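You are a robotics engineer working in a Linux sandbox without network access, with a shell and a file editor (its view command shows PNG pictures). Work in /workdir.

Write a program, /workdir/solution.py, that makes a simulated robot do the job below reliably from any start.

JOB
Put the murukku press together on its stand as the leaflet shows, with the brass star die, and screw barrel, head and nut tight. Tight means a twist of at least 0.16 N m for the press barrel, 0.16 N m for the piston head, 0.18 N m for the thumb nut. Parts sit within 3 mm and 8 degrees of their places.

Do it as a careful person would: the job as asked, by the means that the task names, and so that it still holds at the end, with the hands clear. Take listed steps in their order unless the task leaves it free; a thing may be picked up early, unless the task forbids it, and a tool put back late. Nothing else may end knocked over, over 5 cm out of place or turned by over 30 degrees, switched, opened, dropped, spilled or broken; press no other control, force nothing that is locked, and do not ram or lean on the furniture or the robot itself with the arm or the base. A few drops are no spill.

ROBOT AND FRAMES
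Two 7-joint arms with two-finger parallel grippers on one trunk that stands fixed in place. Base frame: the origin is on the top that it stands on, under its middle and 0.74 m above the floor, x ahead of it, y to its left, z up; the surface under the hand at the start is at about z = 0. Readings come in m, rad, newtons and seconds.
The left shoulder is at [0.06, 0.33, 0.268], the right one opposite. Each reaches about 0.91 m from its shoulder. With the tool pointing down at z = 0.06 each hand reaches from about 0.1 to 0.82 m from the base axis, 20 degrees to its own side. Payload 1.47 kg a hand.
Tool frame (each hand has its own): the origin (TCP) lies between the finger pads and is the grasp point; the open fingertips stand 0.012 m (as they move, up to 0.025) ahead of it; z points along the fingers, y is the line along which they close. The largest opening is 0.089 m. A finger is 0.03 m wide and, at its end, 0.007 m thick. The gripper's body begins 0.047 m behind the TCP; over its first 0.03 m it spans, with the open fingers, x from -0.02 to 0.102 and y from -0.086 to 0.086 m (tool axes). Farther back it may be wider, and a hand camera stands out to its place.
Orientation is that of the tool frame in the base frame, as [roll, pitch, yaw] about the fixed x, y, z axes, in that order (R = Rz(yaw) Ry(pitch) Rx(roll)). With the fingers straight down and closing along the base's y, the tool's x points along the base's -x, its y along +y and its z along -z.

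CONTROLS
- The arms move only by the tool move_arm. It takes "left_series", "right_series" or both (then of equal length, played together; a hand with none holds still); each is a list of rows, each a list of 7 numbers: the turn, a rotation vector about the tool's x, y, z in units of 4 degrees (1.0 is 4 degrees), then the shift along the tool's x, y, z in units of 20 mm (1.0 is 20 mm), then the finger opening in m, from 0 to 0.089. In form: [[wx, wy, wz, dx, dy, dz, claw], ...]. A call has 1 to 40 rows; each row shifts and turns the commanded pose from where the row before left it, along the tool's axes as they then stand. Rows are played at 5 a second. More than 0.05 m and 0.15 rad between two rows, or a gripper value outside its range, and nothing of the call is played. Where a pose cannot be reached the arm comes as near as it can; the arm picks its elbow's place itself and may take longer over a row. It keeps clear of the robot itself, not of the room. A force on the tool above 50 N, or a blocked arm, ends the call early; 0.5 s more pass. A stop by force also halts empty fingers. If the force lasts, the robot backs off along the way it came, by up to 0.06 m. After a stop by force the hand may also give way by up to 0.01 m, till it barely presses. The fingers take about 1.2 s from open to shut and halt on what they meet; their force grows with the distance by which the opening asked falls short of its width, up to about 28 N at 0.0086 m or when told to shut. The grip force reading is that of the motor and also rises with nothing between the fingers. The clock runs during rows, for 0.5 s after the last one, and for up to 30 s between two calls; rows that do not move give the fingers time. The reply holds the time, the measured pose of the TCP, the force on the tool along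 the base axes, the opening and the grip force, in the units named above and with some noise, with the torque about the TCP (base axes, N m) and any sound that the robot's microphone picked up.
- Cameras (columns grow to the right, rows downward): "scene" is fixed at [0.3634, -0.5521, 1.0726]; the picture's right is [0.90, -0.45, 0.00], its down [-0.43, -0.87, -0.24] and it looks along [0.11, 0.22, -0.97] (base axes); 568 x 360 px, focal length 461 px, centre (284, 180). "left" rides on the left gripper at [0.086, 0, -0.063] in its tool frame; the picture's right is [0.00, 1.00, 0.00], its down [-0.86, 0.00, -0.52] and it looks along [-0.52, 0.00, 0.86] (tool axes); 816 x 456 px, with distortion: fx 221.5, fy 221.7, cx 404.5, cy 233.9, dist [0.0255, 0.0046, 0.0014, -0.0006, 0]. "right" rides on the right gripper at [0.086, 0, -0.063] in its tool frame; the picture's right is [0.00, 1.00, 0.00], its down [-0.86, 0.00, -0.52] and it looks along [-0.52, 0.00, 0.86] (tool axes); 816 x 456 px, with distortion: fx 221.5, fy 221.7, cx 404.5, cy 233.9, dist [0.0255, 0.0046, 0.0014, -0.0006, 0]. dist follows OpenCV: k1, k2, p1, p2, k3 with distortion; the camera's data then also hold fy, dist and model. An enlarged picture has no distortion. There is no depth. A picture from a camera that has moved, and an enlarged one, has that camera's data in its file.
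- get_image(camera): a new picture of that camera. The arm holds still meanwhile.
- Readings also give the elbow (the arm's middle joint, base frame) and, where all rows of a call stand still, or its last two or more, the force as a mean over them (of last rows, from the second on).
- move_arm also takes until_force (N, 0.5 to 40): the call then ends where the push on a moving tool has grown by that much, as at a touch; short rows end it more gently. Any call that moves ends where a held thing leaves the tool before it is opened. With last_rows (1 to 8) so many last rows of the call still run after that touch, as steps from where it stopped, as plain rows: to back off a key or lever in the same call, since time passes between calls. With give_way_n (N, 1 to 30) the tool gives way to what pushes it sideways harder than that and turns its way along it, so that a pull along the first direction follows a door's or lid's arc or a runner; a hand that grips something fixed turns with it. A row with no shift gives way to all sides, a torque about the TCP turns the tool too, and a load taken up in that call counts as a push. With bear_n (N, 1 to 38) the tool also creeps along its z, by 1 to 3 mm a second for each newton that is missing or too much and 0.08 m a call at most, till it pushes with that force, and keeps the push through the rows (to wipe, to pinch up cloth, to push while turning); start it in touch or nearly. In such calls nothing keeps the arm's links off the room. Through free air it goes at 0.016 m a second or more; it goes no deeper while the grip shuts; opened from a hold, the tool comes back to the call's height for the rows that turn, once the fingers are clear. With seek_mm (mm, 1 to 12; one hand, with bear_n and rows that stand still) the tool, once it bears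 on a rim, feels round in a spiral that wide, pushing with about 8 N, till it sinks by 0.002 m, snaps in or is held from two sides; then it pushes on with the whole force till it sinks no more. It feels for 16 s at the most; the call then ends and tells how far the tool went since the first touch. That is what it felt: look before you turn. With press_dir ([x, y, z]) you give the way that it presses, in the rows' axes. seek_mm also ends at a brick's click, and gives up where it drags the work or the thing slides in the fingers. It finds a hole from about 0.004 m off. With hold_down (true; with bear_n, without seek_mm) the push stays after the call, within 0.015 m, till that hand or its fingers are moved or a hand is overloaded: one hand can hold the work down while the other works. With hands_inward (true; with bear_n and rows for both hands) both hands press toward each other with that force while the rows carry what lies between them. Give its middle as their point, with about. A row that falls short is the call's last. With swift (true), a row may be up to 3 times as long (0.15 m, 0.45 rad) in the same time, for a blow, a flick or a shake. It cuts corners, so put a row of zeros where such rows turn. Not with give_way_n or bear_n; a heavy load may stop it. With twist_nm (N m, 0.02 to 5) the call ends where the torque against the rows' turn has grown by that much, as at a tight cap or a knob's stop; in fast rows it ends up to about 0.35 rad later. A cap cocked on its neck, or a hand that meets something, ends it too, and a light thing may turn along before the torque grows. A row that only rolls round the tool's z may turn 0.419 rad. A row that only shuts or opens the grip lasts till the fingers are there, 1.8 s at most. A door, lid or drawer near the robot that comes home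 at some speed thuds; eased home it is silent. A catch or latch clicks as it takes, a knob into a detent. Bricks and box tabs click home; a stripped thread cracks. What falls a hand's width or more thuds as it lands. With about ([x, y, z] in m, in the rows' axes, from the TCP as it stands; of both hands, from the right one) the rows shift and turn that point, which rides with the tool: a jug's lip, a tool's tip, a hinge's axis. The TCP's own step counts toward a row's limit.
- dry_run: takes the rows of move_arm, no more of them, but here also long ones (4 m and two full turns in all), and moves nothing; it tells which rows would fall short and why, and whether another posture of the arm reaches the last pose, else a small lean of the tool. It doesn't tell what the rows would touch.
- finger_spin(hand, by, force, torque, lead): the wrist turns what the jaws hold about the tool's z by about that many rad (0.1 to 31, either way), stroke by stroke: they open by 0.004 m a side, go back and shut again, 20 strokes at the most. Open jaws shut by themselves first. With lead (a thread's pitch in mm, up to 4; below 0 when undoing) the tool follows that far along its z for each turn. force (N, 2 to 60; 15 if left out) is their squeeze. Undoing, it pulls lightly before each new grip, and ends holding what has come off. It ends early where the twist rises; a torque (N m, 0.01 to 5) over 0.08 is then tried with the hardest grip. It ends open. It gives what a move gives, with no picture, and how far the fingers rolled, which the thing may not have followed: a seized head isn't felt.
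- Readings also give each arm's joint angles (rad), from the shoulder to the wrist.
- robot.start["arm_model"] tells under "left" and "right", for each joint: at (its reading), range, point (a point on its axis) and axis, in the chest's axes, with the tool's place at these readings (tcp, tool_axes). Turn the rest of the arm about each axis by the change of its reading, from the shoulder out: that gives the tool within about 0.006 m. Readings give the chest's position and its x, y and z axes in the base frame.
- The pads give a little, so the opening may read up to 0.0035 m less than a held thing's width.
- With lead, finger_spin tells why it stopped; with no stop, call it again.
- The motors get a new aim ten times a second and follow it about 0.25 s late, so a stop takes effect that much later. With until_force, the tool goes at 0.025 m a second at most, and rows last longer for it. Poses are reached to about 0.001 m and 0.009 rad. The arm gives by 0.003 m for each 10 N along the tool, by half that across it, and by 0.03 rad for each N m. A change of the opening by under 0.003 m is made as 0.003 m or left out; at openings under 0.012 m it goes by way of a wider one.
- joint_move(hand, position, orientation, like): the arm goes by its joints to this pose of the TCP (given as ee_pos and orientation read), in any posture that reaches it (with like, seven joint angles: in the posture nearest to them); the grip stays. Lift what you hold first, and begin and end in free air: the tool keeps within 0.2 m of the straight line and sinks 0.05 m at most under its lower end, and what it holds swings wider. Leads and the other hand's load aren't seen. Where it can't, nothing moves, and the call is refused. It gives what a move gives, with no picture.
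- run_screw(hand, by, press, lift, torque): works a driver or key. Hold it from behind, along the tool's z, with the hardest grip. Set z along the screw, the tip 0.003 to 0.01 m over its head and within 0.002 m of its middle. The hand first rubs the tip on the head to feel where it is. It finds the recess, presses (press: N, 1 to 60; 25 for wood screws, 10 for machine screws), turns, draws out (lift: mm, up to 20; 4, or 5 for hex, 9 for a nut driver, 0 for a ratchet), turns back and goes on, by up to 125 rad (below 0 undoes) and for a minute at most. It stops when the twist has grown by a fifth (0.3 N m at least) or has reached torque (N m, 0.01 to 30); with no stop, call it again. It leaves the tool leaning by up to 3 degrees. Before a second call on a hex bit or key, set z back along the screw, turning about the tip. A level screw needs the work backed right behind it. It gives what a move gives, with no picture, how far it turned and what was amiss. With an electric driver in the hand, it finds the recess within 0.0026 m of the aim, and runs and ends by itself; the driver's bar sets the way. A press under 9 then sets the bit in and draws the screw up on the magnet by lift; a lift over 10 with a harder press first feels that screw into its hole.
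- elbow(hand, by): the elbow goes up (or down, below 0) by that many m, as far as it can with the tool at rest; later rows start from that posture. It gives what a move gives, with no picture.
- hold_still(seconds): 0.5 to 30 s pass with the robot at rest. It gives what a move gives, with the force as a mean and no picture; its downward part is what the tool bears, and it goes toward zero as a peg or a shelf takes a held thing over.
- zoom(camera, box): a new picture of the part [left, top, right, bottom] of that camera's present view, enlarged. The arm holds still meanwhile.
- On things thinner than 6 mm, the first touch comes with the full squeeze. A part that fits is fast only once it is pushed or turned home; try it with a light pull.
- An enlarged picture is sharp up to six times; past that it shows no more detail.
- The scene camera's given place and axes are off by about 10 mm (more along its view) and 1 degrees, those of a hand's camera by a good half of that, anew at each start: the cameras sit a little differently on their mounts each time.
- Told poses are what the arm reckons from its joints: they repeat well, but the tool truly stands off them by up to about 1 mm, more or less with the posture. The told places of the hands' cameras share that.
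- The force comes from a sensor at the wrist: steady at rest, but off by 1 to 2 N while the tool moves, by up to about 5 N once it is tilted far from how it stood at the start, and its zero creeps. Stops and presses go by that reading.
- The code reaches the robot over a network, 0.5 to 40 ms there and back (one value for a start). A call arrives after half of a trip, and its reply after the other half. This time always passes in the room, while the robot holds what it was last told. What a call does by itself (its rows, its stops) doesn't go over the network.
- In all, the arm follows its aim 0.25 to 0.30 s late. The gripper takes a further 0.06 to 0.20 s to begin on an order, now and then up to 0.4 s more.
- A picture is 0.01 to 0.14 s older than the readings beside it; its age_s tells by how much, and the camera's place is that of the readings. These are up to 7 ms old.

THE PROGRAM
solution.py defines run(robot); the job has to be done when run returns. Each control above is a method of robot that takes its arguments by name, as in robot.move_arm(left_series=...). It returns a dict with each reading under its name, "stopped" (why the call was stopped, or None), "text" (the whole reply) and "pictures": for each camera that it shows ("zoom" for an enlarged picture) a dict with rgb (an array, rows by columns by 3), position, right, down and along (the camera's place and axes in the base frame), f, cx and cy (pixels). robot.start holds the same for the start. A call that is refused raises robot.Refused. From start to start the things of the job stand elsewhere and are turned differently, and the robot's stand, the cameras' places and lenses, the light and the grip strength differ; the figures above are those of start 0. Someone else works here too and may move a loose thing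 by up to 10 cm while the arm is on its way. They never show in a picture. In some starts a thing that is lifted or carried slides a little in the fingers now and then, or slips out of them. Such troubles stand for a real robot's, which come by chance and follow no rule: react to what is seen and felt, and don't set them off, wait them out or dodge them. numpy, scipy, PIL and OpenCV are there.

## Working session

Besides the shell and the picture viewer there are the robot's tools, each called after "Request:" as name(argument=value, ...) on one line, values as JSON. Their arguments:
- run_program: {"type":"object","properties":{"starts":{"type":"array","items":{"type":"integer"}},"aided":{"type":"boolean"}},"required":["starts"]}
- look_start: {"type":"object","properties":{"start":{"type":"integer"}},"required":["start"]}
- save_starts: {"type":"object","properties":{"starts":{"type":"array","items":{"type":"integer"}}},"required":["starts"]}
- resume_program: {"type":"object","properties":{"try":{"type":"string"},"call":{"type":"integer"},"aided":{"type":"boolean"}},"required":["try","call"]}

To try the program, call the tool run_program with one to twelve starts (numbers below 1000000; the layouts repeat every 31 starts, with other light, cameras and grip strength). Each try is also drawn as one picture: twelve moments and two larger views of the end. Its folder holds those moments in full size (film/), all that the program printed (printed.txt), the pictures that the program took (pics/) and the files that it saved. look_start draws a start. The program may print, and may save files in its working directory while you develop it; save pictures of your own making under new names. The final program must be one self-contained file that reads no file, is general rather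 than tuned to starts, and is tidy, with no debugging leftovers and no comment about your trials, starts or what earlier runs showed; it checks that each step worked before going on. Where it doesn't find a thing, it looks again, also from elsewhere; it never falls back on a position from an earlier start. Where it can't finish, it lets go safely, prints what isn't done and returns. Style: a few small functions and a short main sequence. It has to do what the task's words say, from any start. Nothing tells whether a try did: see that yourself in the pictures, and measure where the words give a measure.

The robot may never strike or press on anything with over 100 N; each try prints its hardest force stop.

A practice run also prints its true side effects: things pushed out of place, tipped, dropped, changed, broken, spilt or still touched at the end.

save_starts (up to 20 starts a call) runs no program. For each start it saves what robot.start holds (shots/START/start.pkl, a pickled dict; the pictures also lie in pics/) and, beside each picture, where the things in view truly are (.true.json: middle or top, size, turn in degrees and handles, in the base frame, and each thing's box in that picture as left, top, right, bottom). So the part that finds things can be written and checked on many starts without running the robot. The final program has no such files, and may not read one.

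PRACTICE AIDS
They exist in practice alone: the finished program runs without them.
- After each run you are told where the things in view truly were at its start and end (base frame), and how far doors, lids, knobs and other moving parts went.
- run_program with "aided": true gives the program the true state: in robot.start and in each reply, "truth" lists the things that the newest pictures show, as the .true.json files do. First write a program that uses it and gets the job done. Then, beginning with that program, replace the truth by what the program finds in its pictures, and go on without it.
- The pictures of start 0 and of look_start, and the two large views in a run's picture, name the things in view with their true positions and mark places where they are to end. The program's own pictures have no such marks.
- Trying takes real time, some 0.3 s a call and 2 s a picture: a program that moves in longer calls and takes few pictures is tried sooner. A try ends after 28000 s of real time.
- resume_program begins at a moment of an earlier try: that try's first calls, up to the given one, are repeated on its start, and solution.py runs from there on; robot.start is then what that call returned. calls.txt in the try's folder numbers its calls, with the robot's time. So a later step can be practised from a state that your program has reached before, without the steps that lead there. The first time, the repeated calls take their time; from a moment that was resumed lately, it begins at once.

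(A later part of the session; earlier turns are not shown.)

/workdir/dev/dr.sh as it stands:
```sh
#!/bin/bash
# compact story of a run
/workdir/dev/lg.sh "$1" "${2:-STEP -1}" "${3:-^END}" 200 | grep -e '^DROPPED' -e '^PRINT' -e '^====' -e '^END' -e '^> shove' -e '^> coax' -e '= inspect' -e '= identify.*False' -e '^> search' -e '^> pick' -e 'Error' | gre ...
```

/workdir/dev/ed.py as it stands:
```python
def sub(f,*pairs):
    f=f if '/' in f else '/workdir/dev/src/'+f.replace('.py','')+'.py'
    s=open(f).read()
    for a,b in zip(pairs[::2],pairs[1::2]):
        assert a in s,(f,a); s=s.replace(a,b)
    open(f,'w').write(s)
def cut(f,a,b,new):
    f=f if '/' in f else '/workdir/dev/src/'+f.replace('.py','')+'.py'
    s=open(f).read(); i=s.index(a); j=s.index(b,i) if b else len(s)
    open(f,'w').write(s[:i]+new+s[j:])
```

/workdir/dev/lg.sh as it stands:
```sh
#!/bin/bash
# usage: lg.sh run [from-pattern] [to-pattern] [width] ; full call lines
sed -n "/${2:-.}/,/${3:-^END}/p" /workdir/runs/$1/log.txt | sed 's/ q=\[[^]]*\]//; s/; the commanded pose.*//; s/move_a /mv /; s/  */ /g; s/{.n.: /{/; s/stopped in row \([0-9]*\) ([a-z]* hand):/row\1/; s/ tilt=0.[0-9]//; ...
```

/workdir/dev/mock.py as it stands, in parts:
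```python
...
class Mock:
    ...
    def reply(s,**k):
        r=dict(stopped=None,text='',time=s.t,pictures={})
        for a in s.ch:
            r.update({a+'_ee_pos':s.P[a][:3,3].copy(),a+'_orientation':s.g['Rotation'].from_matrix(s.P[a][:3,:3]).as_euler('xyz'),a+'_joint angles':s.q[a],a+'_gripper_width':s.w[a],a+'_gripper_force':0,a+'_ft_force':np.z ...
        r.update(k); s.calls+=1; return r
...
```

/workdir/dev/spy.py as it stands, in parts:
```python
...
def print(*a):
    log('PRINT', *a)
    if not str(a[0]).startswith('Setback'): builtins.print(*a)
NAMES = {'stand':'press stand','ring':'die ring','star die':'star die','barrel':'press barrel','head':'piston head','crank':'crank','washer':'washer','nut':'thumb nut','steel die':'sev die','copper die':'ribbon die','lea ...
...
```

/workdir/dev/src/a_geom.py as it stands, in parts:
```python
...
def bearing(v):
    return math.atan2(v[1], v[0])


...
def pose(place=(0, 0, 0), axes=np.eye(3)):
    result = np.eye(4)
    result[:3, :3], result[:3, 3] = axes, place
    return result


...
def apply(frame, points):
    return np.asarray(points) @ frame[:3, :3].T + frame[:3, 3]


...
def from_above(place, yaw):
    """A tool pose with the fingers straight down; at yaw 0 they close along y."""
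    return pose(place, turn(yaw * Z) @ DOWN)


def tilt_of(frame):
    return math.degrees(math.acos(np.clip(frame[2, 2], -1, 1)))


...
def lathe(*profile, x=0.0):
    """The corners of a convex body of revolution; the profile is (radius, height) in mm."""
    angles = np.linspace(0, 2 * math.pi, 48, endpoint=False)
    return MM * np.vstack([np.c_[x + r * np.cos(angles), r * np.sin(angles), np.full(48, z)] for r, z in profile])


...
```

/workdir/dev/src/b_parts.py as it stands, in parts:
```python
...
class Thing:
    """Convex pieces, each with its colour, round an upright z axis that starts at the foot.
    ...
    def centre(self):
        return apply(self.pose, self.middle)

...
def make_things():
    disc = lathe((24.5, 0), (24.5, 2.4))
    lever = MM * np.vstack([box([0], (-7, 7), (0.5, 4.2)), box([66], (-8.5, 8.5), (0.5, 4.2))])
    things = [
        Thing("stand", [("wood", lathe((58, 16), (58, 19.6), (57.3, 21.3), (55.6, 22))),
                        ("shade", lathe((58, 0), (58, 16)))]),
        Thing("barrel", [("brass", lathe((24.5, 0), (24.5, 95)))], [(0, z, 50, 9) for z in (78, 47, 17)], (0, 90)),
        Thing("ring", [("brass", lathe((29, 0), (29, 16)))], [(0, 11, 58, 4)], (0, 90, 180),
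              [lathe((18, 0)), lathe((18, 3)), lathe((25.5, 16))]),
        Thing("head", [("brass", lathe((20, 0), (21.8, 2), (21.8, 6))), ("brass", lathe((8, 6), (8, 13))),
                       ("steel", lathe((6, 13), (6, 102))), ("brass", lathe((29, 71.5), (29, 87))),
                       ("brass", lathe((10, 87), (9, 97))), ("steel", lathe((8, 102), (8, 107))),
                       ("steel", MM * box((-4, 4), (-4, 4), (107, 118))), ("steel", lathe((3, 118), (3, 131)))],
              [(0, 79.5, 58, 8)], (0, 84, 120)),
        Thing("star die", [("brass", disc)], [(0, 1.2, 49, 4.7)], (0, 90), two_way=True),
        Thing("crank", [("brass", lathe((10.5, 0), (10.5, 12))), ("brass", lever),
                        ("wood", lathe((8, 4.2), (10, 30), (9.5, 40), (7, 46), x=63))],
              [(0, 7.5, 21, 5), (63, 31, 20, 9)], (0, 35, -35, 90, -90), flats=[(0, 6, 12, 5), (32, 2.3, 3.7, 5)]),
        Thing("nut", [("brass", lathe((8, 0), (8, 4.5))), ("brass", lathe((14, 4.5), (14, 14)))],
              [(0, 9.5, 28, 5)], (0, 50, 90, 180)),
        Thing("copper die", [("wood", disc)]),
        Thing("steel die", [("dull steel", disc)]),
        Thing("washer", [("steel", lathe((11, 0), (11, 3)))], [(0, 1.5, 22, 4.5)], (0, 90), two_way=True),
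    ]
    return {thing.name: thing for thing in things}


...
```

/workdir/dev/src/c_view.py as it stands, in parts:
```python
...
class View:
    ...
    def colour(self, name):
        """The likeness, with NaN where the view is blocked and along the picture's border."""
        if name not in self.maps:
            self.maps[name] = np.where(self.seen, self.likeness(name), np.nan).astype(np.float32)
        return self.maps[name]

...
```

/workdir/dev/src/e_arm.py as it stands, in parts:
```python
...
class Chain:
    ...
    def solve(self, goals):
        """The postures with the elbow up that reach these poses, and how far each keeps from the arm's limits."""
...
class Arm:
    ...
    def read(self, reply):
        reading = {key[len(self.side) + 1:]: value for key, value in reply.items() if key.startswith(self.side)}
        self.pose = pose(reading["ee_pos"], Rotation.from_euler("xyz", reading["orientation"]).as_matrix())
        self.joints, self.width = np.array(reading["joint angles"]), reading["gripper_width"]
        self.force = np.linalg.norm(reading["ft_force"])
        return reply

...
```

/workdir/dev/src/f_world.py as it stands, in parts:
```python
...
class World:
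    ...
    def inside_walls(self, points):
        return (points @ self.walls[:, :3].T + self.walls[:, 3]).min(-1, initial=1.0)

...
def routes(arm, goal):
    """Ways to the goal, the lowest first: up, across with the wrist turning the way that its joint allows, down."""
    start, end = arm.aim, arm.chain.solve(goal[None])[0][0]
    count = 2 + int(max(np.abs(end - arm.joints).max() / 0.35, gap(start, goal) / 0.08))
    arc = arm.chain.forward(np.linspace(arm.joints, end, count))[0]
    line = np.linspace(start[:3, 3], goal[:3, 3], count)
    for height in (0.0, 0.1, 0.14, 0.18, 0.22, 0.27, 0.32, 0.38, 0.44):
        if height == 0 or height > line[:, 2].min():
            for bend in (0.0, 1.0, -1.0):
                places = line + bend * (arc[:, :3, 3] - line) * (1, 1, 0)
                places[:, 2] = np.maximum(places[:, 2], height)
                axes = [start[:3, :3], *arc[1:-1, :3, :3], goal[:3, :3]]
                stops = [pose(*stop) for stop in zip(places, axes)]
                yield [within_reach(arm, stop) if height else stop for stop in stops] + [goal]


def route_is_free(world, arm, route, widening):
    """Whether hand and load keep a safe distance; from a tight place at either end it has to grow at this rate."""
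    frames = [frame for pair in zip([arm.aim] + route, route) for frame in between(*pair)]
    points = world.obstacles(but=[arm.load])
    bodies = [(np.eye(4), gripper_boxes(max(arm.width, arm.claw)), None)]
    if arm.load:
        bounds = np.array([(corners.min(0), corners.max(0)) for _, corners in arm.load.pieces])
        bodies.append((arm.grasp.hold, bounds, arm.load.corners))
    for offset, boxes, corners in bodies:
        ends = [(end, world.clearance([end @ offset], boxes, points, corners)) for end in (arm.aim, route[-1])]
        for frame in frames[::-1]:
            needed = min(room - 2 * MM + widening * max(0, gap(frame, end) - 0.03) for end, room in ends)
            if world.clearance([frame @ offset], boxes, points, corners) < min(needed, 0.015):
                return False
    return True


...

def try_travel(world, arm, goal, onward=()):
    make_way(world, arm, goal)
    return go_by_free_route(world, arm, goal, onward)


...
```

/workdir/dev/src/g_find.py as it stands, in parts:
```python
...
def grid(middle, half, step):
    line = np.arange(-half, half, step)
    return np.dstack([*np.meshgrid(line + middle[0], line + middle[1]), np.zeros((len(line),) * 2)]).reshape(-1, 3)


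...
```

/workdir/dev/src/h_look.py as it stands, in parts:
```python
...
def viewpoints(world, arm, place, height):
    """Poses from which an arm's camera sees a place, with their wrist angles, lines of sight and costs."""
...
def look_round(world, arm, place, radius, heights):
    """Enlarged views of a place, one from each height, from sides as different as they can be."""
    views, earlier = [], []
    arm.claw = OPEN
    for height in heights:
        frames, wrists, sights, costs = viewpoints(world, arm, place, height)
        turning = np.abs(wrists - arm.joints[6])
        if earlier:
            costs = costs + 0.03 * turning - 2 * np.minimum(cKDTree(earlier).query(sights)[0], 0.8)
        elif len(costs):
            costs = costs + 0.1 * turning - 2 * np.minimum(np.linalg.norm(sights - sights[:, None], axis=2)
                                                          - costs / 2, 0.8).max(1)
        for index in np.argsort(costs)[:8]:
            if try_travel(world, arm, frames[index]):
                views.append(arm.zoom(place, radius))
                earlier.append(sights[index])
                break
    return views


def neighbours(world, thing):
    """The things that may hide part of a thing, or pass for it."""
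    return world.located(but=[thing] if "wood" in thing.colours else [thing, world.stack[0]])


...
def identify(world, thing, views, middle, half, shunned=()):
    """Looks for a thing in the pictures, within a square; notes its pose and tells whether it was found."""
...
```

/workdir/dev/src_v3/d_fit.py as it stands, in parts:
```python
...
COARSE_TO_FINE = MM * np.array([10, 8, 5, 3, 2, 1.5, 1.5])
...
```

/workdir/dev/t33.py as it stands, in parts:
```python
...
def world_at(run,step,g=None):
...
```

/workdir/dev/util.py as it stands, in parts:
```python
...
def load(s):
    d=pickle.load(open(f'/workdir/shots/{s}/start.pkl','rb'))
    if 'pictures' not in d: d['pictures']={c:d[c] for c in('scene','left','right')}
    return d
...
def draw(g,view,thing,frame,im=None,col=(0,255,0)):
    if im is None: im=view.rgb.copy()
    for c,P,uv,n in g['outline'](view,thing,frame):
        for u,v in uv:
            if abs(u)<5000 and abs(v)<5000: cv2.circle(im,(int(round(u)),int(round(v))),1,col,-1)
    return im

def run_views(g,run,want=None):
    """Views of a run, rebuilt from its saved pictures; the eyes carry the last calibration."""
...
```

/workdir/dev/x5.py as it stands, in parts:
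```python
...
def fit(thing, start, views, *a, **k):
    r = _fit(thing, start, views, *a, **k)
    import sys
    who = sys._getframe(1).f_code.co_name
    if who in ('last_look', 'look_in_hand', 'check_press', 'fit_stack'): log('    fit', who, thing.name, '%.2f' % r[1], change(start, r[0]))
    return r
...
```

```bash
cd /workdir; cat dev/x6.py; for r in 033_start0 034_start0; do echo == $r; cat runs/$r/printed.txt | cut -c1-170 | head -50; done
```

```text
def resume_world(robot, d, first):
    robot.n, s = _pickle.load(open(d + '/ck.pkl', 'rb'))[first]
    robot.start = _pickle.load(open(d + '/start.pkl', 'rb')); _pickle.dump(robot.start, open('start.pkl', 'wb'))
    world = World(robot); r = robot.hold_still(seconds=0.5)
    for a in world.arms: a.read(r)
    _restore(world, s)
    return world

def graze(world, arm, thing, pitch, short, push, yaw, off=0.0):
    width = thing.waists[0][2]
    arm.look(); t = TRUTH[NAMES[thing.name]]; c = np.array(t['centre']) * (1, 1, 0)
    if t['tilt'] > 3 and t['tilt'] < 177: builtins.print('tilted', t); return
    axes = turn(yaw * Z) @ turn(math.radians(pitch) * Y) @ DOWN
    side = 0 if pitch == 0 else math.copysign(0.015 - off, -axes[2, 0])
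    tool = pose(c - axes @ (side, 0, finger_tip(width)), axes)
    arm.claw = width + 0.007
    arm.go(shifted(arm.aim, 0.02 * Z), shifted(tool, 0.04 * Z)); arm.go(shifted(tool, 0.012 * Z)); arm.go(shifted(tool, 0.008 * Z))
    arm.feel(shifted(tool, -0.006 * Z), 2, 0.5 * MM)
    z0 = arm.pose[2, 3] - tool[2, 3]
    if push: arm.move(shifted(arm.aim, -push * Z))
    arm.grip(max(0, width - short)); arm.roll(0, wait=3)
    r = arm.robot.hold_still(seconds=0.5); arm.read(r); w0, g0, f0 = arm.width, r[arm.side + '_gripper_force'], r[arm.side + '_ft_force'][2]
    z1 = arm.pose[2, 3] - tool[2, 3]
    s = arm.move(shifted(arm.aim, 0.012 * Z), stride=MM) or arm.move(shifted(arm.aim, 0.03 * Z), stride=0.01) or arm.move(shifted(arm.aim, 0.05 * X), arm.aim, stride=0.03)
    arm.look(); t = TRUTH[NAMES[thing.name]]
    builtins.print('%s pitch %d short %.1f push %.1f off %.0f: z0 %.1f z1 %.1f w %.1f g %.0f f %.1f -> w %.1f z %.3f tilt %s %s' % (thing.name, pitch, short * 1e3, push * 1e3, off * 1e3, z0 * 1e3, z1 * 1e3, w0 * 1e3, g0, f0, arm.width * 1e3, t['centre'][2], t['tilt'], 'STOP' if s else ''))
    if t['centre'][2] > 0.015:
        arm.go(shifted(tool, 0.004 * Z), stride=0.01)
    arm.grip(width + 0.012); arm.go(shifted(arm.aim, 0.05 * Z))

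def run(robot):
    global T0
    T0 = _time.time(); robot = Spy(robot)
    try:
        world = resume_world(robot, '/workdir/runs/032_start0', 1)
        for name in ('star die', 'washer'):
            die = world.things[name]; arm = fetch(world, die); put_down(world, arm)
            yaw = bearing(arm.aim[:3, 0]) + math.pi
            for pitch, short, push, off in VARIANTS:
                try: graze(world, arm, die, pitch, short * MM, push * MM, yaw, off * MM)
                except Trouble as e: builtins.print(e); arm.aim = arm.pose; arm.grip(0.06)
    except Exception:
        log(_tb.format_exc()); builtins.print(_tb.format_exc()[-600:])
VARIANTS = [(p, 60, 0, o) for p in (20, 35, -25) for o in (-2, 0, 2, 4)]
== 033_start0
star die pitch 0 short 1.5 push 0.0 off 0: z0 -1.8 z1 -0.5 w 48.4 g 2 f 3.7 -> w 47.6 z 0.001 tilt 0 
star die pitch 0 short 3.0 push 0.0 off 0: z0 -1.4 z1 0.1 w 48.4 g 5 f 4.8 -> w 45.5 z 0.001 tilt 0 STOP
star die pitch 0 short 1.5 push 1.5 off 0: z0 -1.5 z1 -0.5 w 48.4 g 3 f 9.7 -> w 47.3 z 0.001 tilt 0 STOP
star die pitch 0 short 3.0 push 1.5 off 0: z0 -1.9 z1 -0.7 w 48.4 g 5 f 7.4 -> w 48.4 z 0.039 tilt 0 
star die pitch 0 short 9.0 push 0.0 off 0: z0 -1.7 z1 -0.4 w 48.1 g 27 f 2.2 -> w 39.3 z 0.001 tilt 0 STOP
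star die pitch 15 short 1.5 push 0.0 off 0: z0 -2.1 z1 -0.7 w 48.4 g 2 f 3.0 -> w 48.1 z 0.042 tilt 0 
star die pitch 15 short 9.0 push 0.0 off 0: z0 -1.6 z1 -0.6 w 48.1 g 24 f 4.3 -> w 48.1 z 0.042 tilt 0 
the right hand was stopped: stopped in row 3 (right hand): the held thing left the tool; the commanded pose is now the measured one
star die pitch 30 short 9.0 push 0.0 off 0: z0 -1.8 z1 -0.7 w 48.1 g 22 f 3.1 -> w 48.1 z 0.042 tilt 0 
star die pitch 45 short 1.5 push 0.0 off 0: z0 -1.3 z1 -0.5 w 48.4 g 3 f 2.8 -> w 48.1 z 0.041 tilt 0 
star die pitch 45 short 9.0 push 0.0 off 0: z0 -1.7 z1 -0.4 w 48.1 g 24 f 2.2 -> w 48.1 z 0.041 tilt 0 
the right hand was stopped: stopped in row 3 (right hand): the held thing left the tool; the commanded pose is now the measured one
star die pitch -30 short 3.0 push 0.0 off 0: z0 -1.7 z1 -0.6 w 48.4 g 5 f 2.4 -> w 48.1 z 0.042 tilt 0 
== 034_start0
star die pitch 20 short 60.0 push 0.0 off -2: z0 -2.2 z1 0.0 w 0.0 g 23 f 6.4 -> w 0.0 z 0.001 tilt 0 
star die pitch 20 short 60.0 push 0.0 off 0: z0 -1.3 z1 -0.3 w 49.1 g 27 f 4.1 -> w 49.1 z 0.042 tilt 0 
the right arm was stopped: stopped in row 4 (right hand): the held thing left the tool; the commanded pose is now the measured one
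star die pitch 20 short 60.0 push 0.0 off 2: z0 -0.9 z1 0.3 w 48.1 g 27 f 3.0 -> w 48.1 z 0.041 tilt 0 
star die pitch 20 short 60.0 push 0.0 off 4: z0 -0.3 z1 1.1 w 48.1 g 26 f 3.3 -> w 48.1 z 0.042 tilt 0 
star die pitch 35 short 60.0 push 0.0 off -2: z0 -2.7 z1 -1.8 w 48.1 g 27 f 2.8 -> w 48.1 z 0.041 tilt 0 
star die pitch 35 short 60.0 push 0.0 off 0: z0 -1.4 z1 -0.5 w 48.1 g 27 f 2.7 -> w 48.1 z 0.042 tilt 0 
star die pitch 35 short 60.0 push 0.0 off 2: z0 -0.3 z1 0.7 w 48.1 g 27 f 3.0 -> w 48.1 z 0.041 tilt 0 
star die pitch 35 short 60.0 push 0.0 off 4: z0 0.8 z1 1.6 w 48.1 g 27 f 3.0 -> w 48.1 z 0.042 tilt 0 
star die pitch -25 short 60.0 push 0.0 off -2: z0 -2.5 z1 -1.2 w 48.1 g 27 f 2.5 -> w 48.1 z 0.042 tilt 0 
star die pitch -25 short 60.0 push 0.0 off 0: z0 -1.6 z1 -0.5 w 48.1 g 27 f 2.8 -> w 48.1 z 0.042 tilt 0 
star die pitch -25 short 60.0 push 0.0 off 2: z0 -0.8 z1 0.3 w 48.1 g 27 f 2.8 -> w 48.1 z 0.042 tilt 0 
star die pitch -25 short 60.0 push 0.0 off 4: z0 0.1 z1 1.3 w 48.1 g 27 f 2.3 -> w 48.1 z 0.042 tilt 0 
washer pitch 20 short 60.0 push 0.0 off -2: z0 -2.2 z1 -2.3 w 0.0 g 23 f -0.9 -> w 0.0 z 0.002 tilt 0 
washer pitch 20 short 60.0 push 0.0 off 0: z0 -1.5 z1 -1.2 w 20.8 g 28 f 0.5 -> w 20.8 z 0.042 tilt 0 
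washer pitch 20 short 60.0 push 0.0 off 2: z0 -0.8 z1 -0.5 w 20.8 g 28 f 2.0 -> w 20.8 z 0.042 tilt 0 
washer pitch 20 short 60.0 push 0.0 off 4: z0 -0.1 z1 0.1 w 20.8 g 28 f 0.7 -> w 20.8 z 0.042 tilt 0 
washer pitch 35 short 60.0 push 0.0 off -2: z0 -0.7 z1 -0.5 w 20.8 g 28 f 0.8 -> w 20.8 z 0.043 tilt 0 
washer pitch 35 short 60.0 push 0.0 off 0: z0 0.4 z1 0.6 w 20.8 g 28 f 0.6 -> w 20.8 z 0.042 tilt 0 
washer pitch 35 short 60.0 push 0.0 off 2: z0 1.6 z1 1.8 w 20.8 g 28 f 0.7 -> w 20.8 z 0.043 tilt 0 
washer pitch 35 short 60.0 push 0.0 off 4: z0 2.9 z1 3.1 w 20.8 g 28 f 0.7 -> w 20.8 z 0.043 tilt 2 
washer pitch -25 short 60.0 push 0.0 off -2: z0 -1.8 z1 -1.6 w 20.8 g 28 f 0.7 -> w 20.8 z 0.042 tilt 3 
washer pitch -25 short 60.0 push 0.0 off 0: z0 -1.0 z1 -0.7 w 20.8 g 29 f 0.8 -> w 20.8 z 0.043 tilt 0 
washer pitch -25 short 60.0 push 0.0 off 2: z0 -0.2 z1 0.1 w 20.8 g 28 f 0.8 -> w 20.8 z 0.042 tilt 0 
washer pitch -25 short 60.0 push 0.0 off 4: z0 0.5 z1 0.8 w 20.8 g 28 f 1.1 -> w 20.8 z 0.043 tilt 0 
```

```bash
cd /workdir; dev/dr.sh 036_start7 'STEP 5' END 1500; dev/dr.sh 036_start9 'STEP 5' END 900; dev/dr.sh 036_start10 'STEP 3' 'STEP 4' 1800; cat dev/t31.py dev/t37.py
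```

```text
STEP 5 washer on the stud call 560;  insp washer [.654 -.531 .022] tilt .0 true [.656 -.532 .023] tilt 0; Pr
DROPPED washer from [.501 -.332 .220] true [.468 -.359 .002] tilt 0; S;  insp washer [.466 -.358 .004] tilt 9.7 true [.468 -.359 .002] tilt 0; shove washer;  the washer is out of reach.;  insp washer [.466 -.358 .004] tilt 9.6 true [.468 -.359 .002] tilt 0; shove washer;  the washer is out of reach.;  insp washer [.466 -.357 .001] tilt .0 true [.468 -.359 .002] tilt 0; Pr;  the fingers have missed the washer.;  insp washer [.466 -.347 .004] tilt 14.3 true [.468 -.348 .002] tilt 0; shove washer;  the washer is out of reach.;  insp washer [.465 -.347 .004] tilt 13.8 true [.468 -.348 .002] tilt 0; shove washer;  the washer is out of reach.;  insp washer [.466 -.347 .004] tilt 13.4 true [.468 -.348 .002] tilt 0; shove washer;  the washer is out of reach.;  insp washer [.466 -.347 .004] tilt 14.5 true [.468 -.348 .002] tilt 0; shove washer;  the washer is out of reach.;  insp washer [.466 -.348 .004] tilt 14.3 true [.468 -.348 .002] tilt 0; shove washer;  the washer is out of reach.; PRINT Not done: washer on the stud nut screwed on; END


STEP 5 washer on the stud call 779;  insp washer [.266 -.352 .022] tilt .0 true [.267 -.353 .023] tilt 0; Pr
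DROPPED washer from [.248 -.068 .208] true [.251 -.071 .157] tilt 7; S;  noid;  insp washer [.259 -.131 .032 ] tilt 9.0 true [.251 -.071 .157] tilt 7; shove washer; S;  noid;  noid;  insp washer False lost true [.251 -.071 .157] tilt 7; S; noid+;  insp washer False lost true [.251 -.071 .157] tilt 7; S; noid+;  insp washer False lost true [.251 -.071 .157] tilt 7; S;  noid;  noid;  insp washer False lost true [.251 -.071 .157] tilt 7; S;  noid;  noid;  insp washer False lost true [.251 -.071 .157] tilt 7; S; noid+;  insp washer False lost true [.251 -.071 .157] tilt 7; S;  noid;  noid;  insp washer False lost true [.251 -.071 .157] tilt 7; S;  noid;  insp washer False lost true [.251 -.071 .157] tilt 7; S; noid+;  the washer is nowhere in sight.; S; noid+;  insp washer False lost true [.251 -.071 .157] tilt 7; S;  insp washer [.212 .327 .023 ] tilt 9.0 true [.251 -.071 .157] tilt 7; shov


STEP 3 head screwed on call 465;  insp head [.408 -.322 .039] tilt 83.4 true [.409 -.322 .04] tilt 84; Pr;  noid;  insp head False lost true [.553 -.325 .065] tilt 0; S;  noid;  insp head False lost true [.553 -.325 .065] tilt 0; S; noid+;  the head is nowhere in sight.; S;  noid;  noid;  insp head False lost true [.553 -.325 .065] tilt 0; S;  noid;  insp head False lost true [.553 -.325 .065] tilt 0; S; noid+;  the head is nowhere in sight.; S;  noid;  insp head False lost true [.553 -.325 .065] tilt 0; S;  noid;  insp head False lost true [.553 -.325 .065] tilt 0; S; noid+;  the head is nowhere in sight.; S;  insp head [.552 -.325 .065] tilt .0 true [.553 -.325 .065] tilt 0; Pr
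STEP 4 crank on the square call 1085

import sys,time; sys.path.insert(0,'/workdir/dev')
from util import *
from t29 import views_of, pairs, NAMES
g=src('abcdefg'); globals().update({k:g[k] for k in('pose','fit','settle','apply','tilt_of','RESTING','COARSE_TO_FINE','turn')})
things=g['make_things'](); rng=np.random.default_rng(0)
for name in sys.argv[1:]:
    f='dev/pairs_%s.pkl'%name.replace(' ','')
    if not os.path.exists(f): pickle.dump(pairs(g,name),open(f,'wb'))
    E=[];M=[];bad=[]
    for c in pickle.load(open(f,'rb')):
        T=c['truth']
        if T['tilt']>1 or np.linalg.norm(np.array(c['guess'])-T['centre'])>0.03: continue
        V=views_of(g,c); t=things[name]; start=pose(np.array(T['centre'])-t.middle+rng.normal(0,0.001,3))
        fr,m=settle(t,start,V,[]); e=apply(fr,t.middle)-T['centre']; E.append(np.linalg.norm(e[:2])); M.append(m)
        if tilt_of(fr)>0.1 or abs(e[2])>0.002 or m<0.7: bad.append('%s:%d m%.2f t%.0f dz%.1f'%(c['run'],c['n'],m,tilt_of(fr),e[2]*1e3))
    print(name,len(E),'xy rms %.2f max %.2f  match mean %.2f min %.2f'%(1e3*np.sqrt(np.mean(np.square(E))),1e3*max(E),np.mean(M),min(M)),bad)
from t33 import *
g,w,r=world_at('035_start11',5); G=type('G',(),g)
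P=np.array([0.439,0.367,0.01])
S,eyes=run_views(g,'035_start11',lambda sh: 789<sh['n']<900 and sh['kind']=='zoom')
V=[sh for sh in S if 'view' in sh]; th=w.things['washer']
f=g['settle']
def st(*a):
    r=f(*a); print('     ',G.apply(r[0],th.middle),'%.0f m %.2f'%(G.tilt_of(r[0]),r[1])) if r[1]>.4 else 0; return r
g['settle']=st
for a,b in zip(V[::2],V[1::2]):
    if not np.allclose(a['args'][0],b['args'][0]): print('skip'); continue
    th.pose=None; t0=time.time(); ok=G.identify(w,th,[a['view'],b['view']],a['args'][0],0.22 if 'search' in a['tag'] else 0.06)
    print(a['n'],a['tag'],a['view'].covers(P) and b['view'].covers(P),ok,ok and (th.centre,G.tilt_of(th.pose)),'%.1f s'%(time.time()-t0))
```

```bash
cd /workdir; cat > dev/t42.py <<'E'
import sys; sys.path.insert(0,'/workdir/dev')
from t33 import *
run,step,name=sys.argv[1],int(sys.argv[2]),sys.argv[3]; ns=[int(a) for a in sys.argv[4:]]
g,w,r=world_at(run,step); G=type('G',(),g)
if not ns:
    for sh in pickle.load(open('/workdir/runs/'+run+'/shots.pkl','rb')):
        if name in sh['tag'] and 'inspect' in sh['tag']: print(sh['n'],end=' ')
    sys.exit()
S,eyes=run_views(g,run,lambda sh: sh['n'] in ns)
V=[sh for sh in S if 'view' in sh]; th=w.things[name]; ims=[]
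f=g['settle']
def st(*a):
    r=f(*a); print('     ',G.apply(a[1],th.middle),'%.0f ->'%G.tilt_of(a[1]),G.apply(r[0],th.middle),'%.0f m %.2f'%(G.tilt_of(r[0]),r[1])); return r
g['settle']=st
for a,b in zip(V[::2],V[1::2]):
    T=a['truth'][NAMES[name]]; print(a['n'],a['tag'],a['args'],T['centre'],T['tilt'])
    th.pose=None; ok=G.identify(w,th,[a['view'],b['view']],a['args'][0],0.06)
    print(ok,ok and (th.centre,G.tilt_of(th.pose)))
    true=G.pose(np.array(T['centre'])-th.middle)
    print(' flat at truth',[ (G.apply(x[0],th.middle),x[1]) for x in [G.fit(th,true,[a['view'],b['view']],G.RESTING,G.COARSE_TO_FINE[2:],G.neighbours(w,th))]])
    for v in (a,b):
        im=draw(g,v['view'],th,true,col=(255,0,0))
        if ok: draw(g,v['view'],th,th.pose,im)
        ims+=[im,(255*np.nan_to_num(v['view'].colour(th.colours[0]))).astype(np.uint8)]
grid(ims,4,'/workdir/dev/o.png')
E
python dev/t42.py 036_start7 5 washer; echo; python dev/t42.py 036_start10 3 head
```

```text
563 566 592 595 600 603 608 611 625 629 634 637 642 645 650 653 658 661 
468 471 494 503 647 656 812 821 1005 1008 
```

```bash
cd /workdir; python dev/t42.py 036_start7 5 washer 592 595 608 611 625 629; cp dev/o.png dev/a.png;  python dev/t42.py 036_start10 3 head 494 503 647 656 1005 1008; cp dev/o.png dev/b.png
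```

```text
592 inspect washer (array([ 0.4655, -0.3582,  0.0015]), np.float64(0.03610180165558726)) [0.468, -0.359, 0.002] 0
      [ 0.4677 -0.3582  0.0015] 0 -> [ 0.4664 -0.3584  0.0044] 10 m 1.00
      [ 0.4632 -0.3538  0.0015] 0 -> [ 0.4664 -0.3584  0.0044] 10 m 1.00
      [ 0.4588 -0.3582  0.0015] 0 -> [ 0.4664 -0.3584  0.0044] 10 m 1.00
True (array([ 0.4664, -0.3584,  0.0044]), 9.698482680430656)
 flat at truth [(array([ 0.466 , -0.3581,  0.002 ]), np.float64(0.8522727272727273))]
608 inspect washer (array([ 0.4668, -0.3585,  0.0047]), np.float64(0.03610180165558726)) [0.468, -0.359, 0.002] 0
      [ 0.4667 -0.3586  0.0015] 0 -> [ 0.466  -0.3578  0.0015] 0 m 1.02
      [ 0.4623 -0.3541  0.0015] 0 -> [ 0.466  -0.3578  0.0015] 0 m 1.02
      [ 0.4712 -0.363   0.0135] 0 -> [ 0.466  -0.3578  0.0015] 0 m 1.02
      [ 0.4512 -0.3319  0.011 ] 90 -> [ 0.4521 -0.3313  0.011 ] 90 m 0.70
      [ 0.4512 -0.3319  0.011 ] 90 -> [ 0.4521 -0.3313  0.011 ] 90 m 0.70
      [ 0.4578 -0.3342  0.023 ] 90 -> [ 0.4579 -0.335   0.023 ] 90 m 0.70
True (array([ 0.466 , -0.3578,  0.0015]), 0.0)
 flat at truth [(array([ 0.4661, -0.358 ,  0.002 ]), np.float64(0.9204545454545454))]
625 inspect washer (array([ 0.466 , -0.3578,  0.0015]), np.float64(0.03610180165558726)) [0.468, -0.348, 0.002] 0
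      [ 0.466  -0.3468  0.0015] 0 -> [ 0.466  -0.3479  0.0048] 14 m 0.93
      [ 0.4704 -0.3512  0.0015] 0 -> [ 0.466  -0.348   0.0049] 14 m 0.93
      [ 0.4593 -0.3446  0.0015] 0 -> [ 0.466  -0.3479  0.0048] 14 m 0.93
      [ 0.4571 -0.3357  0.023 ] 90 -> [ 0.4578 -0.3353  0.023 ] 90 m 0.67
      [ 0.4571 -0.3357  0.023 ] 90 -> [ 0.4578 -0.3353  0.023 ] 90 m 0.67
      [ 0.4526 -0.3312  0.011 ] 90 -> [ 0.4523 -0.3313  0.011 ] 90 m 0.68
True (array([ 0.466 , -0.3479,  0.0048]), 14.34137299039673)
 flat at truth [(array([ 0.4654, -0.347 ,  0.002 ]), np.float64(0.6931818181818182))]
494 inspect head (array([ 0.5522, -0.3273,  0.0649]), np.float64(0.09348539990392113)) [0.553, -0.325, 0.065] 0
      [ 0.5607 -0.3325  0.0655] 0 -> [ 0.553  -0.3253  0.0655] 0 m 0.97
      [ 0.5607 -0.3325  0.0283] 84 -> [ 0.5614 -0.3299  0.022 ] 83 m 0.19
      [ 0.5333 -0.3188  0.0283] 84 -> [ 0.5372 -0.3249  0.0321] 57 m 0.29
      [ 0.5607 -0.3462  0.0493] 84 -> [ 0.5566 -0.3422  0.0479] 93 m 0.15
      [ 0.5333 -0.3325  0.0569] 120 -> [ 0.5381 -0.3253  0.043 ] 114 m 0.27
      [ 0.5744 -0.3188  0.0479] 120 -> [ 0.5741 -0.3147  0.0431] 127 m 0.08
      [ 0.5607 -0.3462  0.0569] 120 -> [ 0.5618 -0.341   0.0537] 117 m 0.15
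True (array([ 0.553 , -0.3253,  0.0655]), 0.0)
 flat at truth [(array([ 0.553 , -0.3252,  0.065 ]), np.float64(0.8705035971223022))]
647 inspect head (array([ 0.5533, -0.3255,  0.0655]), np.float64(0.09348539990392113)) [0.553, -0.325, 0.065] 0
      [ 0.5618 -0.3444  0.0655] 0 -> [ 0.5531 -0.3296  0.0581] 2 m 0.45
      [ 0.5481 -0.3033  0.0655] 0 -> [ 0.553  -0.3252  0.0655] 0 m 1.03
      [ 0.5344 -0.317   0.0403] 84 -> [ 0.5372 -0.3232  0.0315] 65 m 0.21
      [ 0.5618 -0.3033  0.0493] 84 -> [ 0.5601 -0.3079  0.0675] 73 m 0.30
      [ 0.5481 -0.3307  0.0283] 84 -> [ 0.5557 -0.3347  0.0322] 60 m 0.16
      [ 0.5481 -0.317   0.0479] 120 -> [ 0.5475 -0.32    0.044 ] 134 m 0.21
      [ 0.5618 -0.3444  0.0569] 120 -> [ 0.5622 -0.3453  0.0709] 113 m 0.18
      [ 0.5755 -0.317   0.0479] 120 -> [ 0.5722 -0.3068  0.0667] 98 m 0.26
True (array([ 0.553 , -0.3252,  0.0655]), 1.2074182697257333e-06)
 flat at truth [(array([ 0.553 , -0.3252,  0.065 ]), np.float64(0.9458483754512635))]
1005 inspect head (array([ 0.5522, -0.3251,  0.0655]), np.float64(0.09348539990392113)) [0.553, -0.325, 0.065] 0
      [ 0.547  -0.3303  0.0775] 0 -> [ 0.5524 -0.3256  0.0655] 0 m 1.01
      [ 0.5744 -0.344   0.0403] 84 -> [ 0.5737 -0.3393  0.0602] 73 m 0.17
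      [ 0.547  -0.3303  0.0283] 84 -> [ 0.5383 -0.3287  0.0348] 76 m 0.15
      [ 0.5607 -0.3166  0.0493] 84 -> [ 0.5643 -0.3207  0.0506] 85 m 0.12
      [ 0.5744 -0.344   0.0569] 120 -> [ 0.5785 -0.3515  0.0578] 109 m 0.14
      [ 0.5333 -0.3029  0.0569] 120 -> [ 0.5268 -0.2999  0.0581] 108 m 0.14
      [ 0.5333 -0.344   0.0569] 120 -> [ 0.5411 -0.3372  0.0655] 125 m 0.12
True (array([ 0.5524, -0.3256,  0.0655]), 1.2074182697257333e-06)
 flat at truth [(array([ 0.5524, -0.3256,  0.065 ]), np.float64(0.9136690647482014))]
```

View /workdir/dev/a.png

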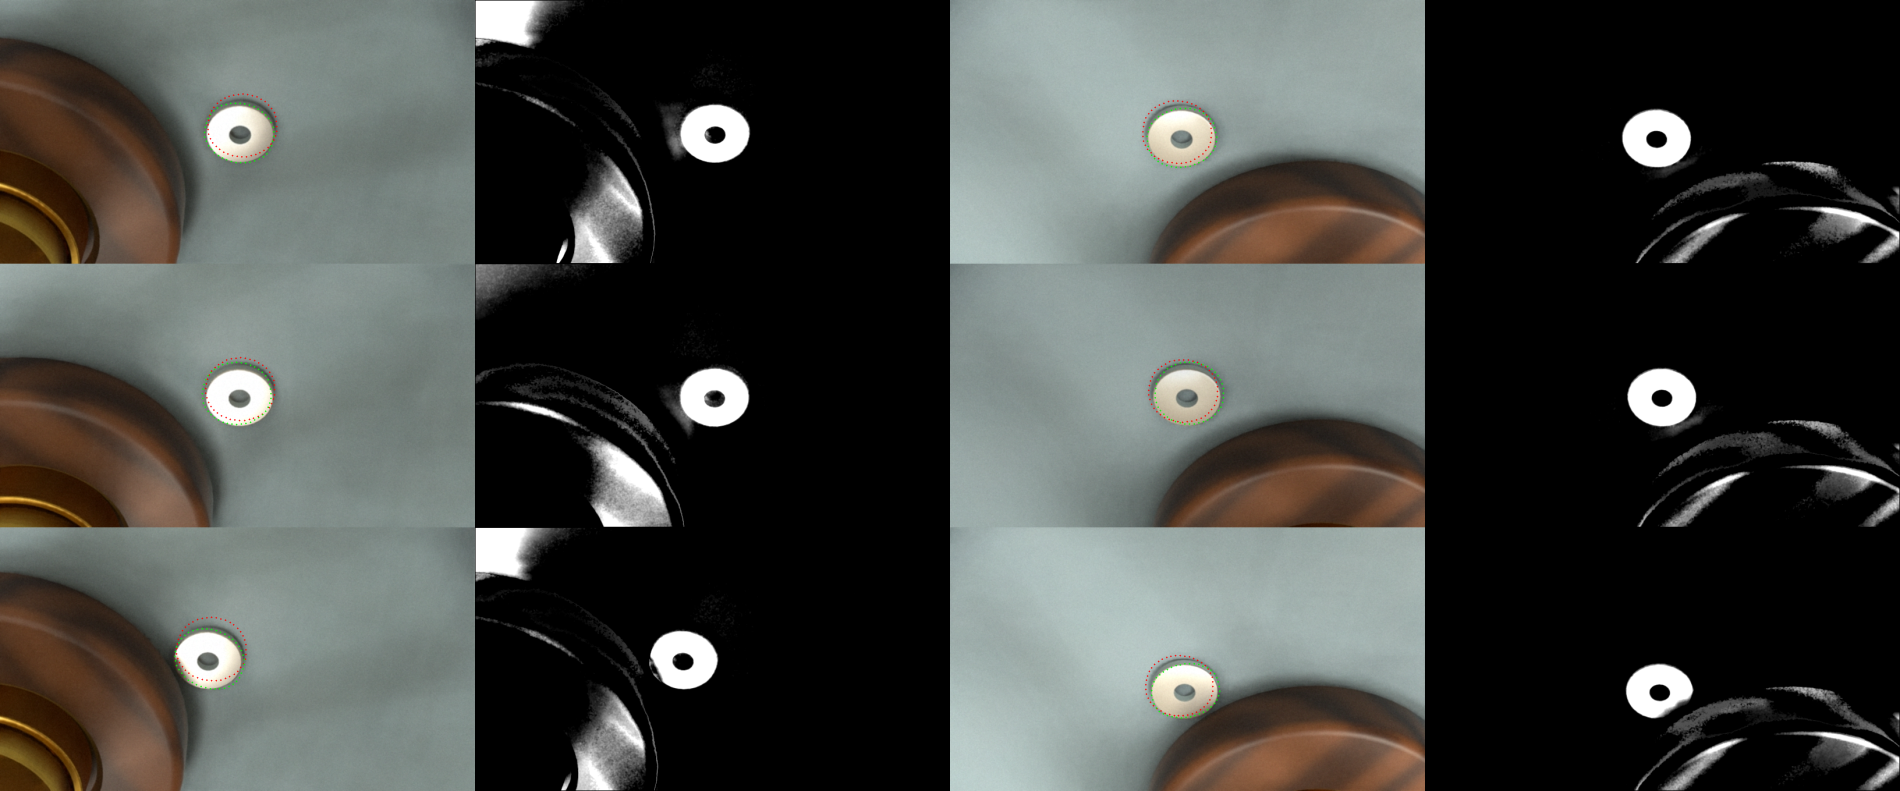

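View /workdir/dev/b.png

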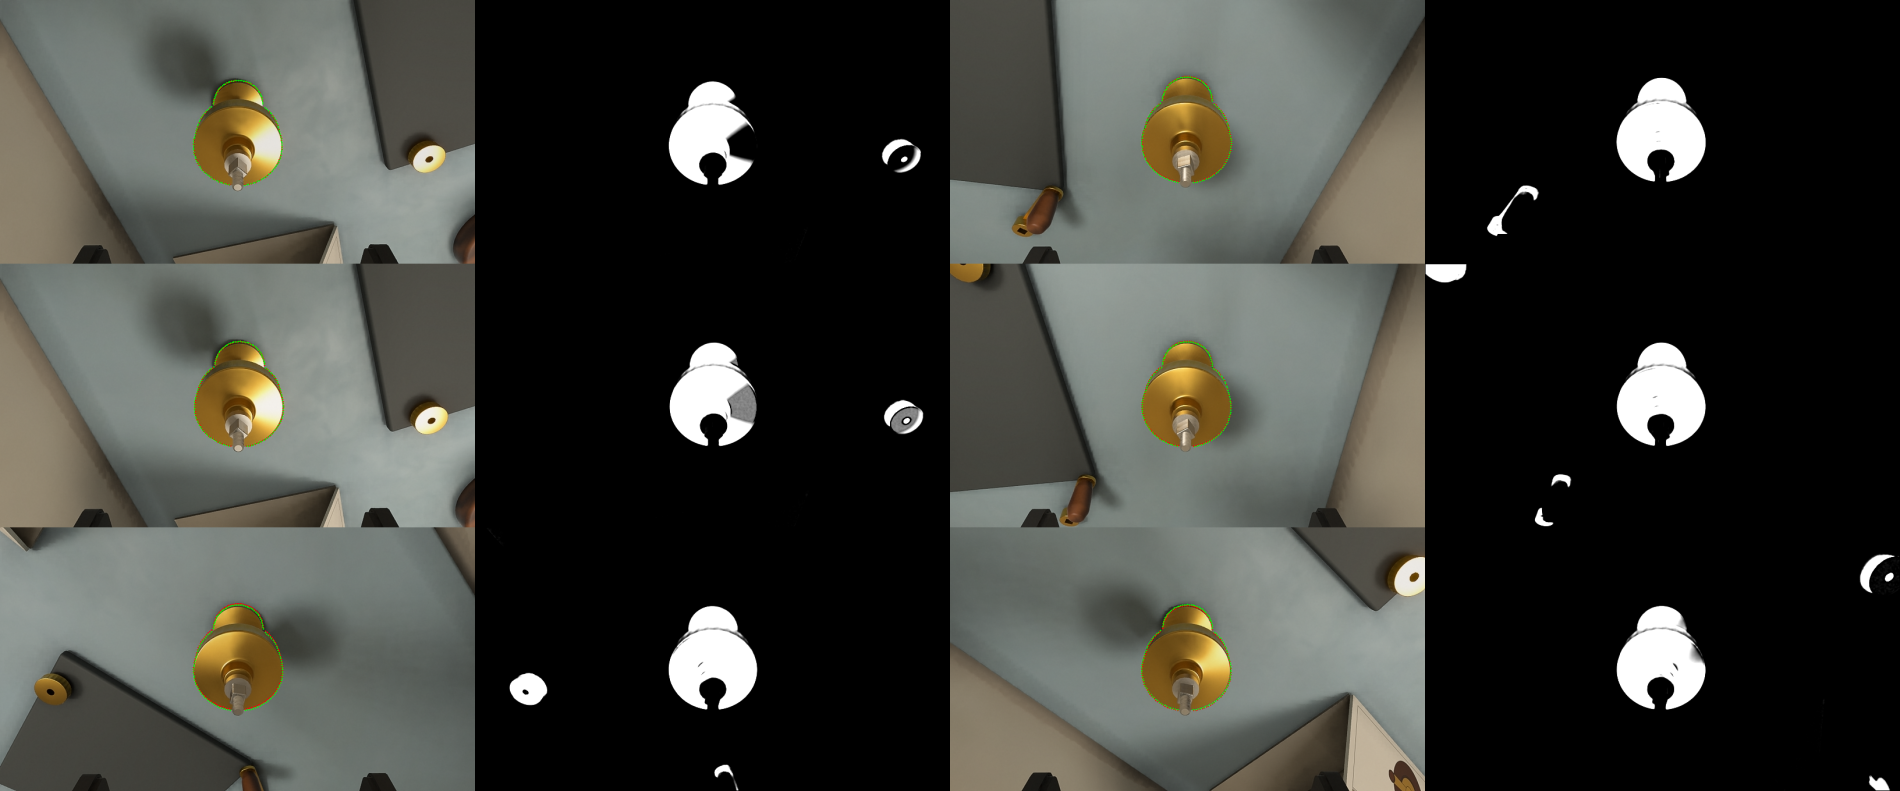

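```bash
cd /workdir; sed -n '/#48[89] /,/#506 /p' runs/036_start10/log.txt | sed 's/ f=\[.*w=/ w=/' | cut -c1-330
```

```text
  #488 zoom right pic79
  #490 move_a r {'n': 26} t=909 p=[ 0.2974 -0.0943  0.1873] tilt=0.2 yaw=120 w=0.0887 g=0 q=[ 0.7 -0.4  0.1  2.6  0.   1.   1.8] 
  #491 zoom right pic80
    fit fit_stack stand 0.99 [ 0.0012  0.0013 -0.     -0.     -0.      0.0271]
    fit fit_stack press 0.87 [-0.0009  0.0004 -0.      0.      0.      0.0377]
  = gauge_stack [ 0.2981 -0.0936  0.    ] stand [ 0.2978 -0.0944] true [0.298, -0.094, 0.011] tilt 0 yaw 42.0 | true [0.298, -0.094, 0.07] tilt 0 yaw -123.0
> inspect head right
> calibrate right
  #493 move_a r {'n': 12} t=912 p=[ 0.5527 -0.3264  0.2005] tilt=0.5 yaw=75 w=0.0887 g=0 q=[ 0.3  0.1 -0.3  2.   0.   1.   1.8] 
  #494 zoom right pic81
  = identify head False [ 0.5522 -0.3273  0.0649] tilt 0.1 true [0.553, -0.325, 0.065] tilt 0 yaw 122.0
  = inspect head False lost true [0.553, -0.325, 0.065] tilt 0 yaw 122.0
> search head
  #496 move_a r {'n': 6} t=920 p=[ 0.5558 -0.3842  0.2709] tilt=0.3 yaw=75 w=0.0887 g=0 q=[ 0.2  0.1 -0.3  1.8  0.   1.2  1.7] 
  #497 zoom right pic82
  #499 move_a r {'n': 35} t=930 p=[ 0.5184 -0.249   0.2704] tilt=0.3 yaw=-60 w=0.0887 g=0 q=[ 0.3 -0.  -0.2  2.  -0.   1.2 -1.9] 
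  #500 zoom right pic83
  = identify head True [ 0.553  -0.3256  0.0655] tilt 0.0 true [0.553, -0.325, 0.065] tilt 0 yaw 122.0
  = choose_plan head right True
> inspect head right
> calibrate right
  #502 move_a r {'n': 6} t=933 p=[ 0.5534 -0.3255  0.2012] tilt=0.2 yaw=-75 w=0.0887 g=0 q=[ 0.2  0.1 -0.2  2.   0.   1.  -1.8] 
  #503 zoom right pic84
  = identify head False [ 0.553  -0.3256  0.0655] tilt 0.0 true [0.553, -0.325, 0.065] tilt 0 yaw 122.0
  = inspect head False lost true [0.553, -0.325, 0.065] tilt 0 yaw 122.0
> search head
  #505 move_a r {'n': 6} t=941 p=[ 0.5446 -0.241   0.2705] tilt=0.2 yaw=-75 w=0.0887 g=0 q=[ 0.3  0.1 -0.2  1.9  0.   1.2 -1.7] 
  #506 zoom right pic85
```

```bash
cd /workdir; cat > dev/t43.py <<'E'
import sys; sys.path.insert(0,'/workdir/dev')
from t33 import *
g,w,r=world_at('036_start10',3); G=type('G',(),g); arm=w.arms[1]; th=w.things['head']
th.pose=G.pose((0.553,-0.325,0))
for a in w.arms:
    goal=a.posts[0] if a is not arm else G.from_above(np.array([0.5527,-0.3264,0.2005]),np.radians(75))
    q=a.chain.solve(goal[None])[0][0]; r.P[a.side],r.q[a.side]=goal,q; a.read(r.reply()); a.aim=goal
fr,wr,si,co=G.viewpoints(w,arm,th.centre,0.2005)
print(len(fr),[ (round(np.degrees(G.bearing(f[:3,0]))),round(float(x),1),round(float(c),1)) for f,x,c in zip(fr,wr,co)])
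print(w.walls, w.inside_walls(th.centre[None]))
f=g['route_is_free']
def rf(world,a,route,wid):
    x=f(world,a,route,wid); print('T' if x else '.',end=''); return x
g['route_is_free']=rf
t=g['try_travel']
def tt(world,a,goal,*o):
    x=t(world,a,goal,*o); print(' travel',goal[:3,3],round(np.degrees(G.bearing(goal[:3,0]))),x); return x
g['try_travel']=tt
print(len(G.look_round(w,arm,th.centre,0.09,[0.2005]*2)))
E
python dev/t43.py
```

```text
53 [(-150, 2.6, 0.0), (-135, 2.4, 0.0), (-120, 2.1, 0.0), (-105, 1.8, 0.0), (-90, 1.6, 0.0), (-75, 1.3, 0.0), (-60, 1.1, 0.0), (-45, 0.8, 0.0), (45, -0.8, 0.0), (60, -1.0, 0.0), (75, -1.3, 0.0), (90, -1.6, 0.0), (105, -1.8, 0.0), (120, -2.1, 0.0), (135, -2.3, 0.0), (150, -2.6, 0.0), (-150, 2.6, 0.2), (-135, 2.3, 0.2), (-120, 2.0, 0.2), (-105, 1.7, 0.2), (-90, 1.5, 0.2), (90, -1.5, 0.2), (105, -1.7, 0.2), (120, -2.0, 0.2), (135, -2.3, 0.2), (150, -2.6, 0.2), (-150, 2.5, 0.4), (-135, 2.2, 0.4), (-120, 1.9, 0.4), (-105, 1.6, 0.4), (-90, 1.4, 0.4), (90, -1.4, 0.4), (105, -1.6, 0.4), (120, -1.9, 0.4), (135, -2.2, 0.4), (150, -2.5, 0.4), (-150, 2.4, 0.6), (-135, 2.1, 0.6), (-120, 1.8, 0.6), (-105, 1.5, 0.6), (-90, 1.3, 0.6), (120, -1.8, 0.6), (135, -2.1, 0.6), (150, -2.4, 0.6), (-165, 2.7, 0.9), (-150, 2.3, 0.9), (-135, 1.9, 0.9), (-120, 1.6, 0.9), (105, -1.4, 0.9), (120, -1.6, 0.9), (135, -1.9, 0.9), (150, -2.3, 0.9), (165, -2.7, 0.9)]
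[[-1.     -0.0027  0.      0.6848]
 [-0.0027  1.      0.      0.6762]
 [ 0.0027 -1.      0.      0.7638]] [0.1326]
T travel [ 0.553  -0.325   0.2005] -105 True
.................................... travel [ 0.553  -0.325   0.2005] 75 False
.................................... travel [ 0.553  -0.325   0.2005] 60 False
.................................... travel [ 0.553  -0.325   0.2005] 90 False
.................................... travel [ 0.553  -0.325   0.2005] 45 False
.................................... travel [ 0.553  -0.325   0.2005] 105 False
.................................... travel [ 0.553  -0.325   0.2005] 120 False
.................................... travel [ 0.553  -0.275   0.2005] 90 False
.................................... travel [ 0.5401 -0.2767  0.2005] 105 False
1
```

```bash
cd /workdir; cp -r dev/src dev/src_v4; python dev/t31.py washer; python - <<'E'
import sys; sys.path.insert(0,'dev')
from ed import *
sub('b_parts','''        Thing("washer", [("steel", lathe((11, 0), (11, 3)))], [(0, 1.5, 22, 4.5)], (0, 90), two_way=True),''',
'''        Thing("washer", [("steel", lathe((11, 2.6), (11, 3))), ("shade", lathe((10.8, 0), (10.8, 2.6)))],
              [(0, 1.5, 22, 4.5)], (0, 90), two_way=True),''')
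sub('f_world','''    for height in (0.0, 0.1, 0.14, 0.18, 0.22, 0.27, 0.32, 0.38, 0.44):
        if height == 0 or height > line[:, 2].min():
            for bend in (0.0, 1.0, -1.0):
                places = line + bend * (arc[:, :3, 3] - line) * (1, 1, 0)
''','''    bends = (0, arc[:, :3, 3] - line, line - arc[:, :3, 3], 0.18 * (arm.chain.shoulder - line))
    for height in (0.0, 0.1, 0.14, 0.18, 0.22, 0.27, 0.32, 0.38, 0.44):
        if height == 0 or height > line[:, 2].min():
            for bend in bends:
                places = line + bend * (X + Y)
''')
sub('h_look','for index in np.argsort(costs)[:8]:','for index in np.argsort(costs)[:30:3]:')
E
python dev/t31.py washer; python dev/t43.py | tail -4; python dev/t42.py 036_start7 5 washer 592 595 608 611 625 629 | grep -v '^  '
```

```text
washer 35 xy rms 1.13 max 2.26  match mean 1.09 min 0.99 []
washer 35 xy rms 1.39 max 2.34  match mean nan min nan []
 [ 0.0027 -1.      0.      0.7638]] [0.1326]
T travel [ 0.553  -0.325   0.2005] -105 True
...T travel [ 0.553  -0.325   0.2005] 75 True
2
592 inspect washer (array([ 0.4655, -0.3582,  0.0015]), np.float64(0.03610180165558726)) [0.468, -0.359, 0.002] 0
False False
 flat at truth [(array([ 0.468, -0.359,  0.002]), nan)]
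608 inspect washer (array([ 0.4668, -0.3585,  0.0047]), np.float64(0.03610180165558726)) [0.468, -0.359, 0.002] 0
False False
 flat at truth [(array([ 0.468, -0.359,  0.002]), nan)]
625 inspect washer (array([ 0.466 , -0.3578,  0.0015]), np.float64(0.03610180165558726)) [0.468, -0.348, 0.002] 0
False False
 flat at truth [(array([ 0.468, -0.348,  0.002]), nan)]
```

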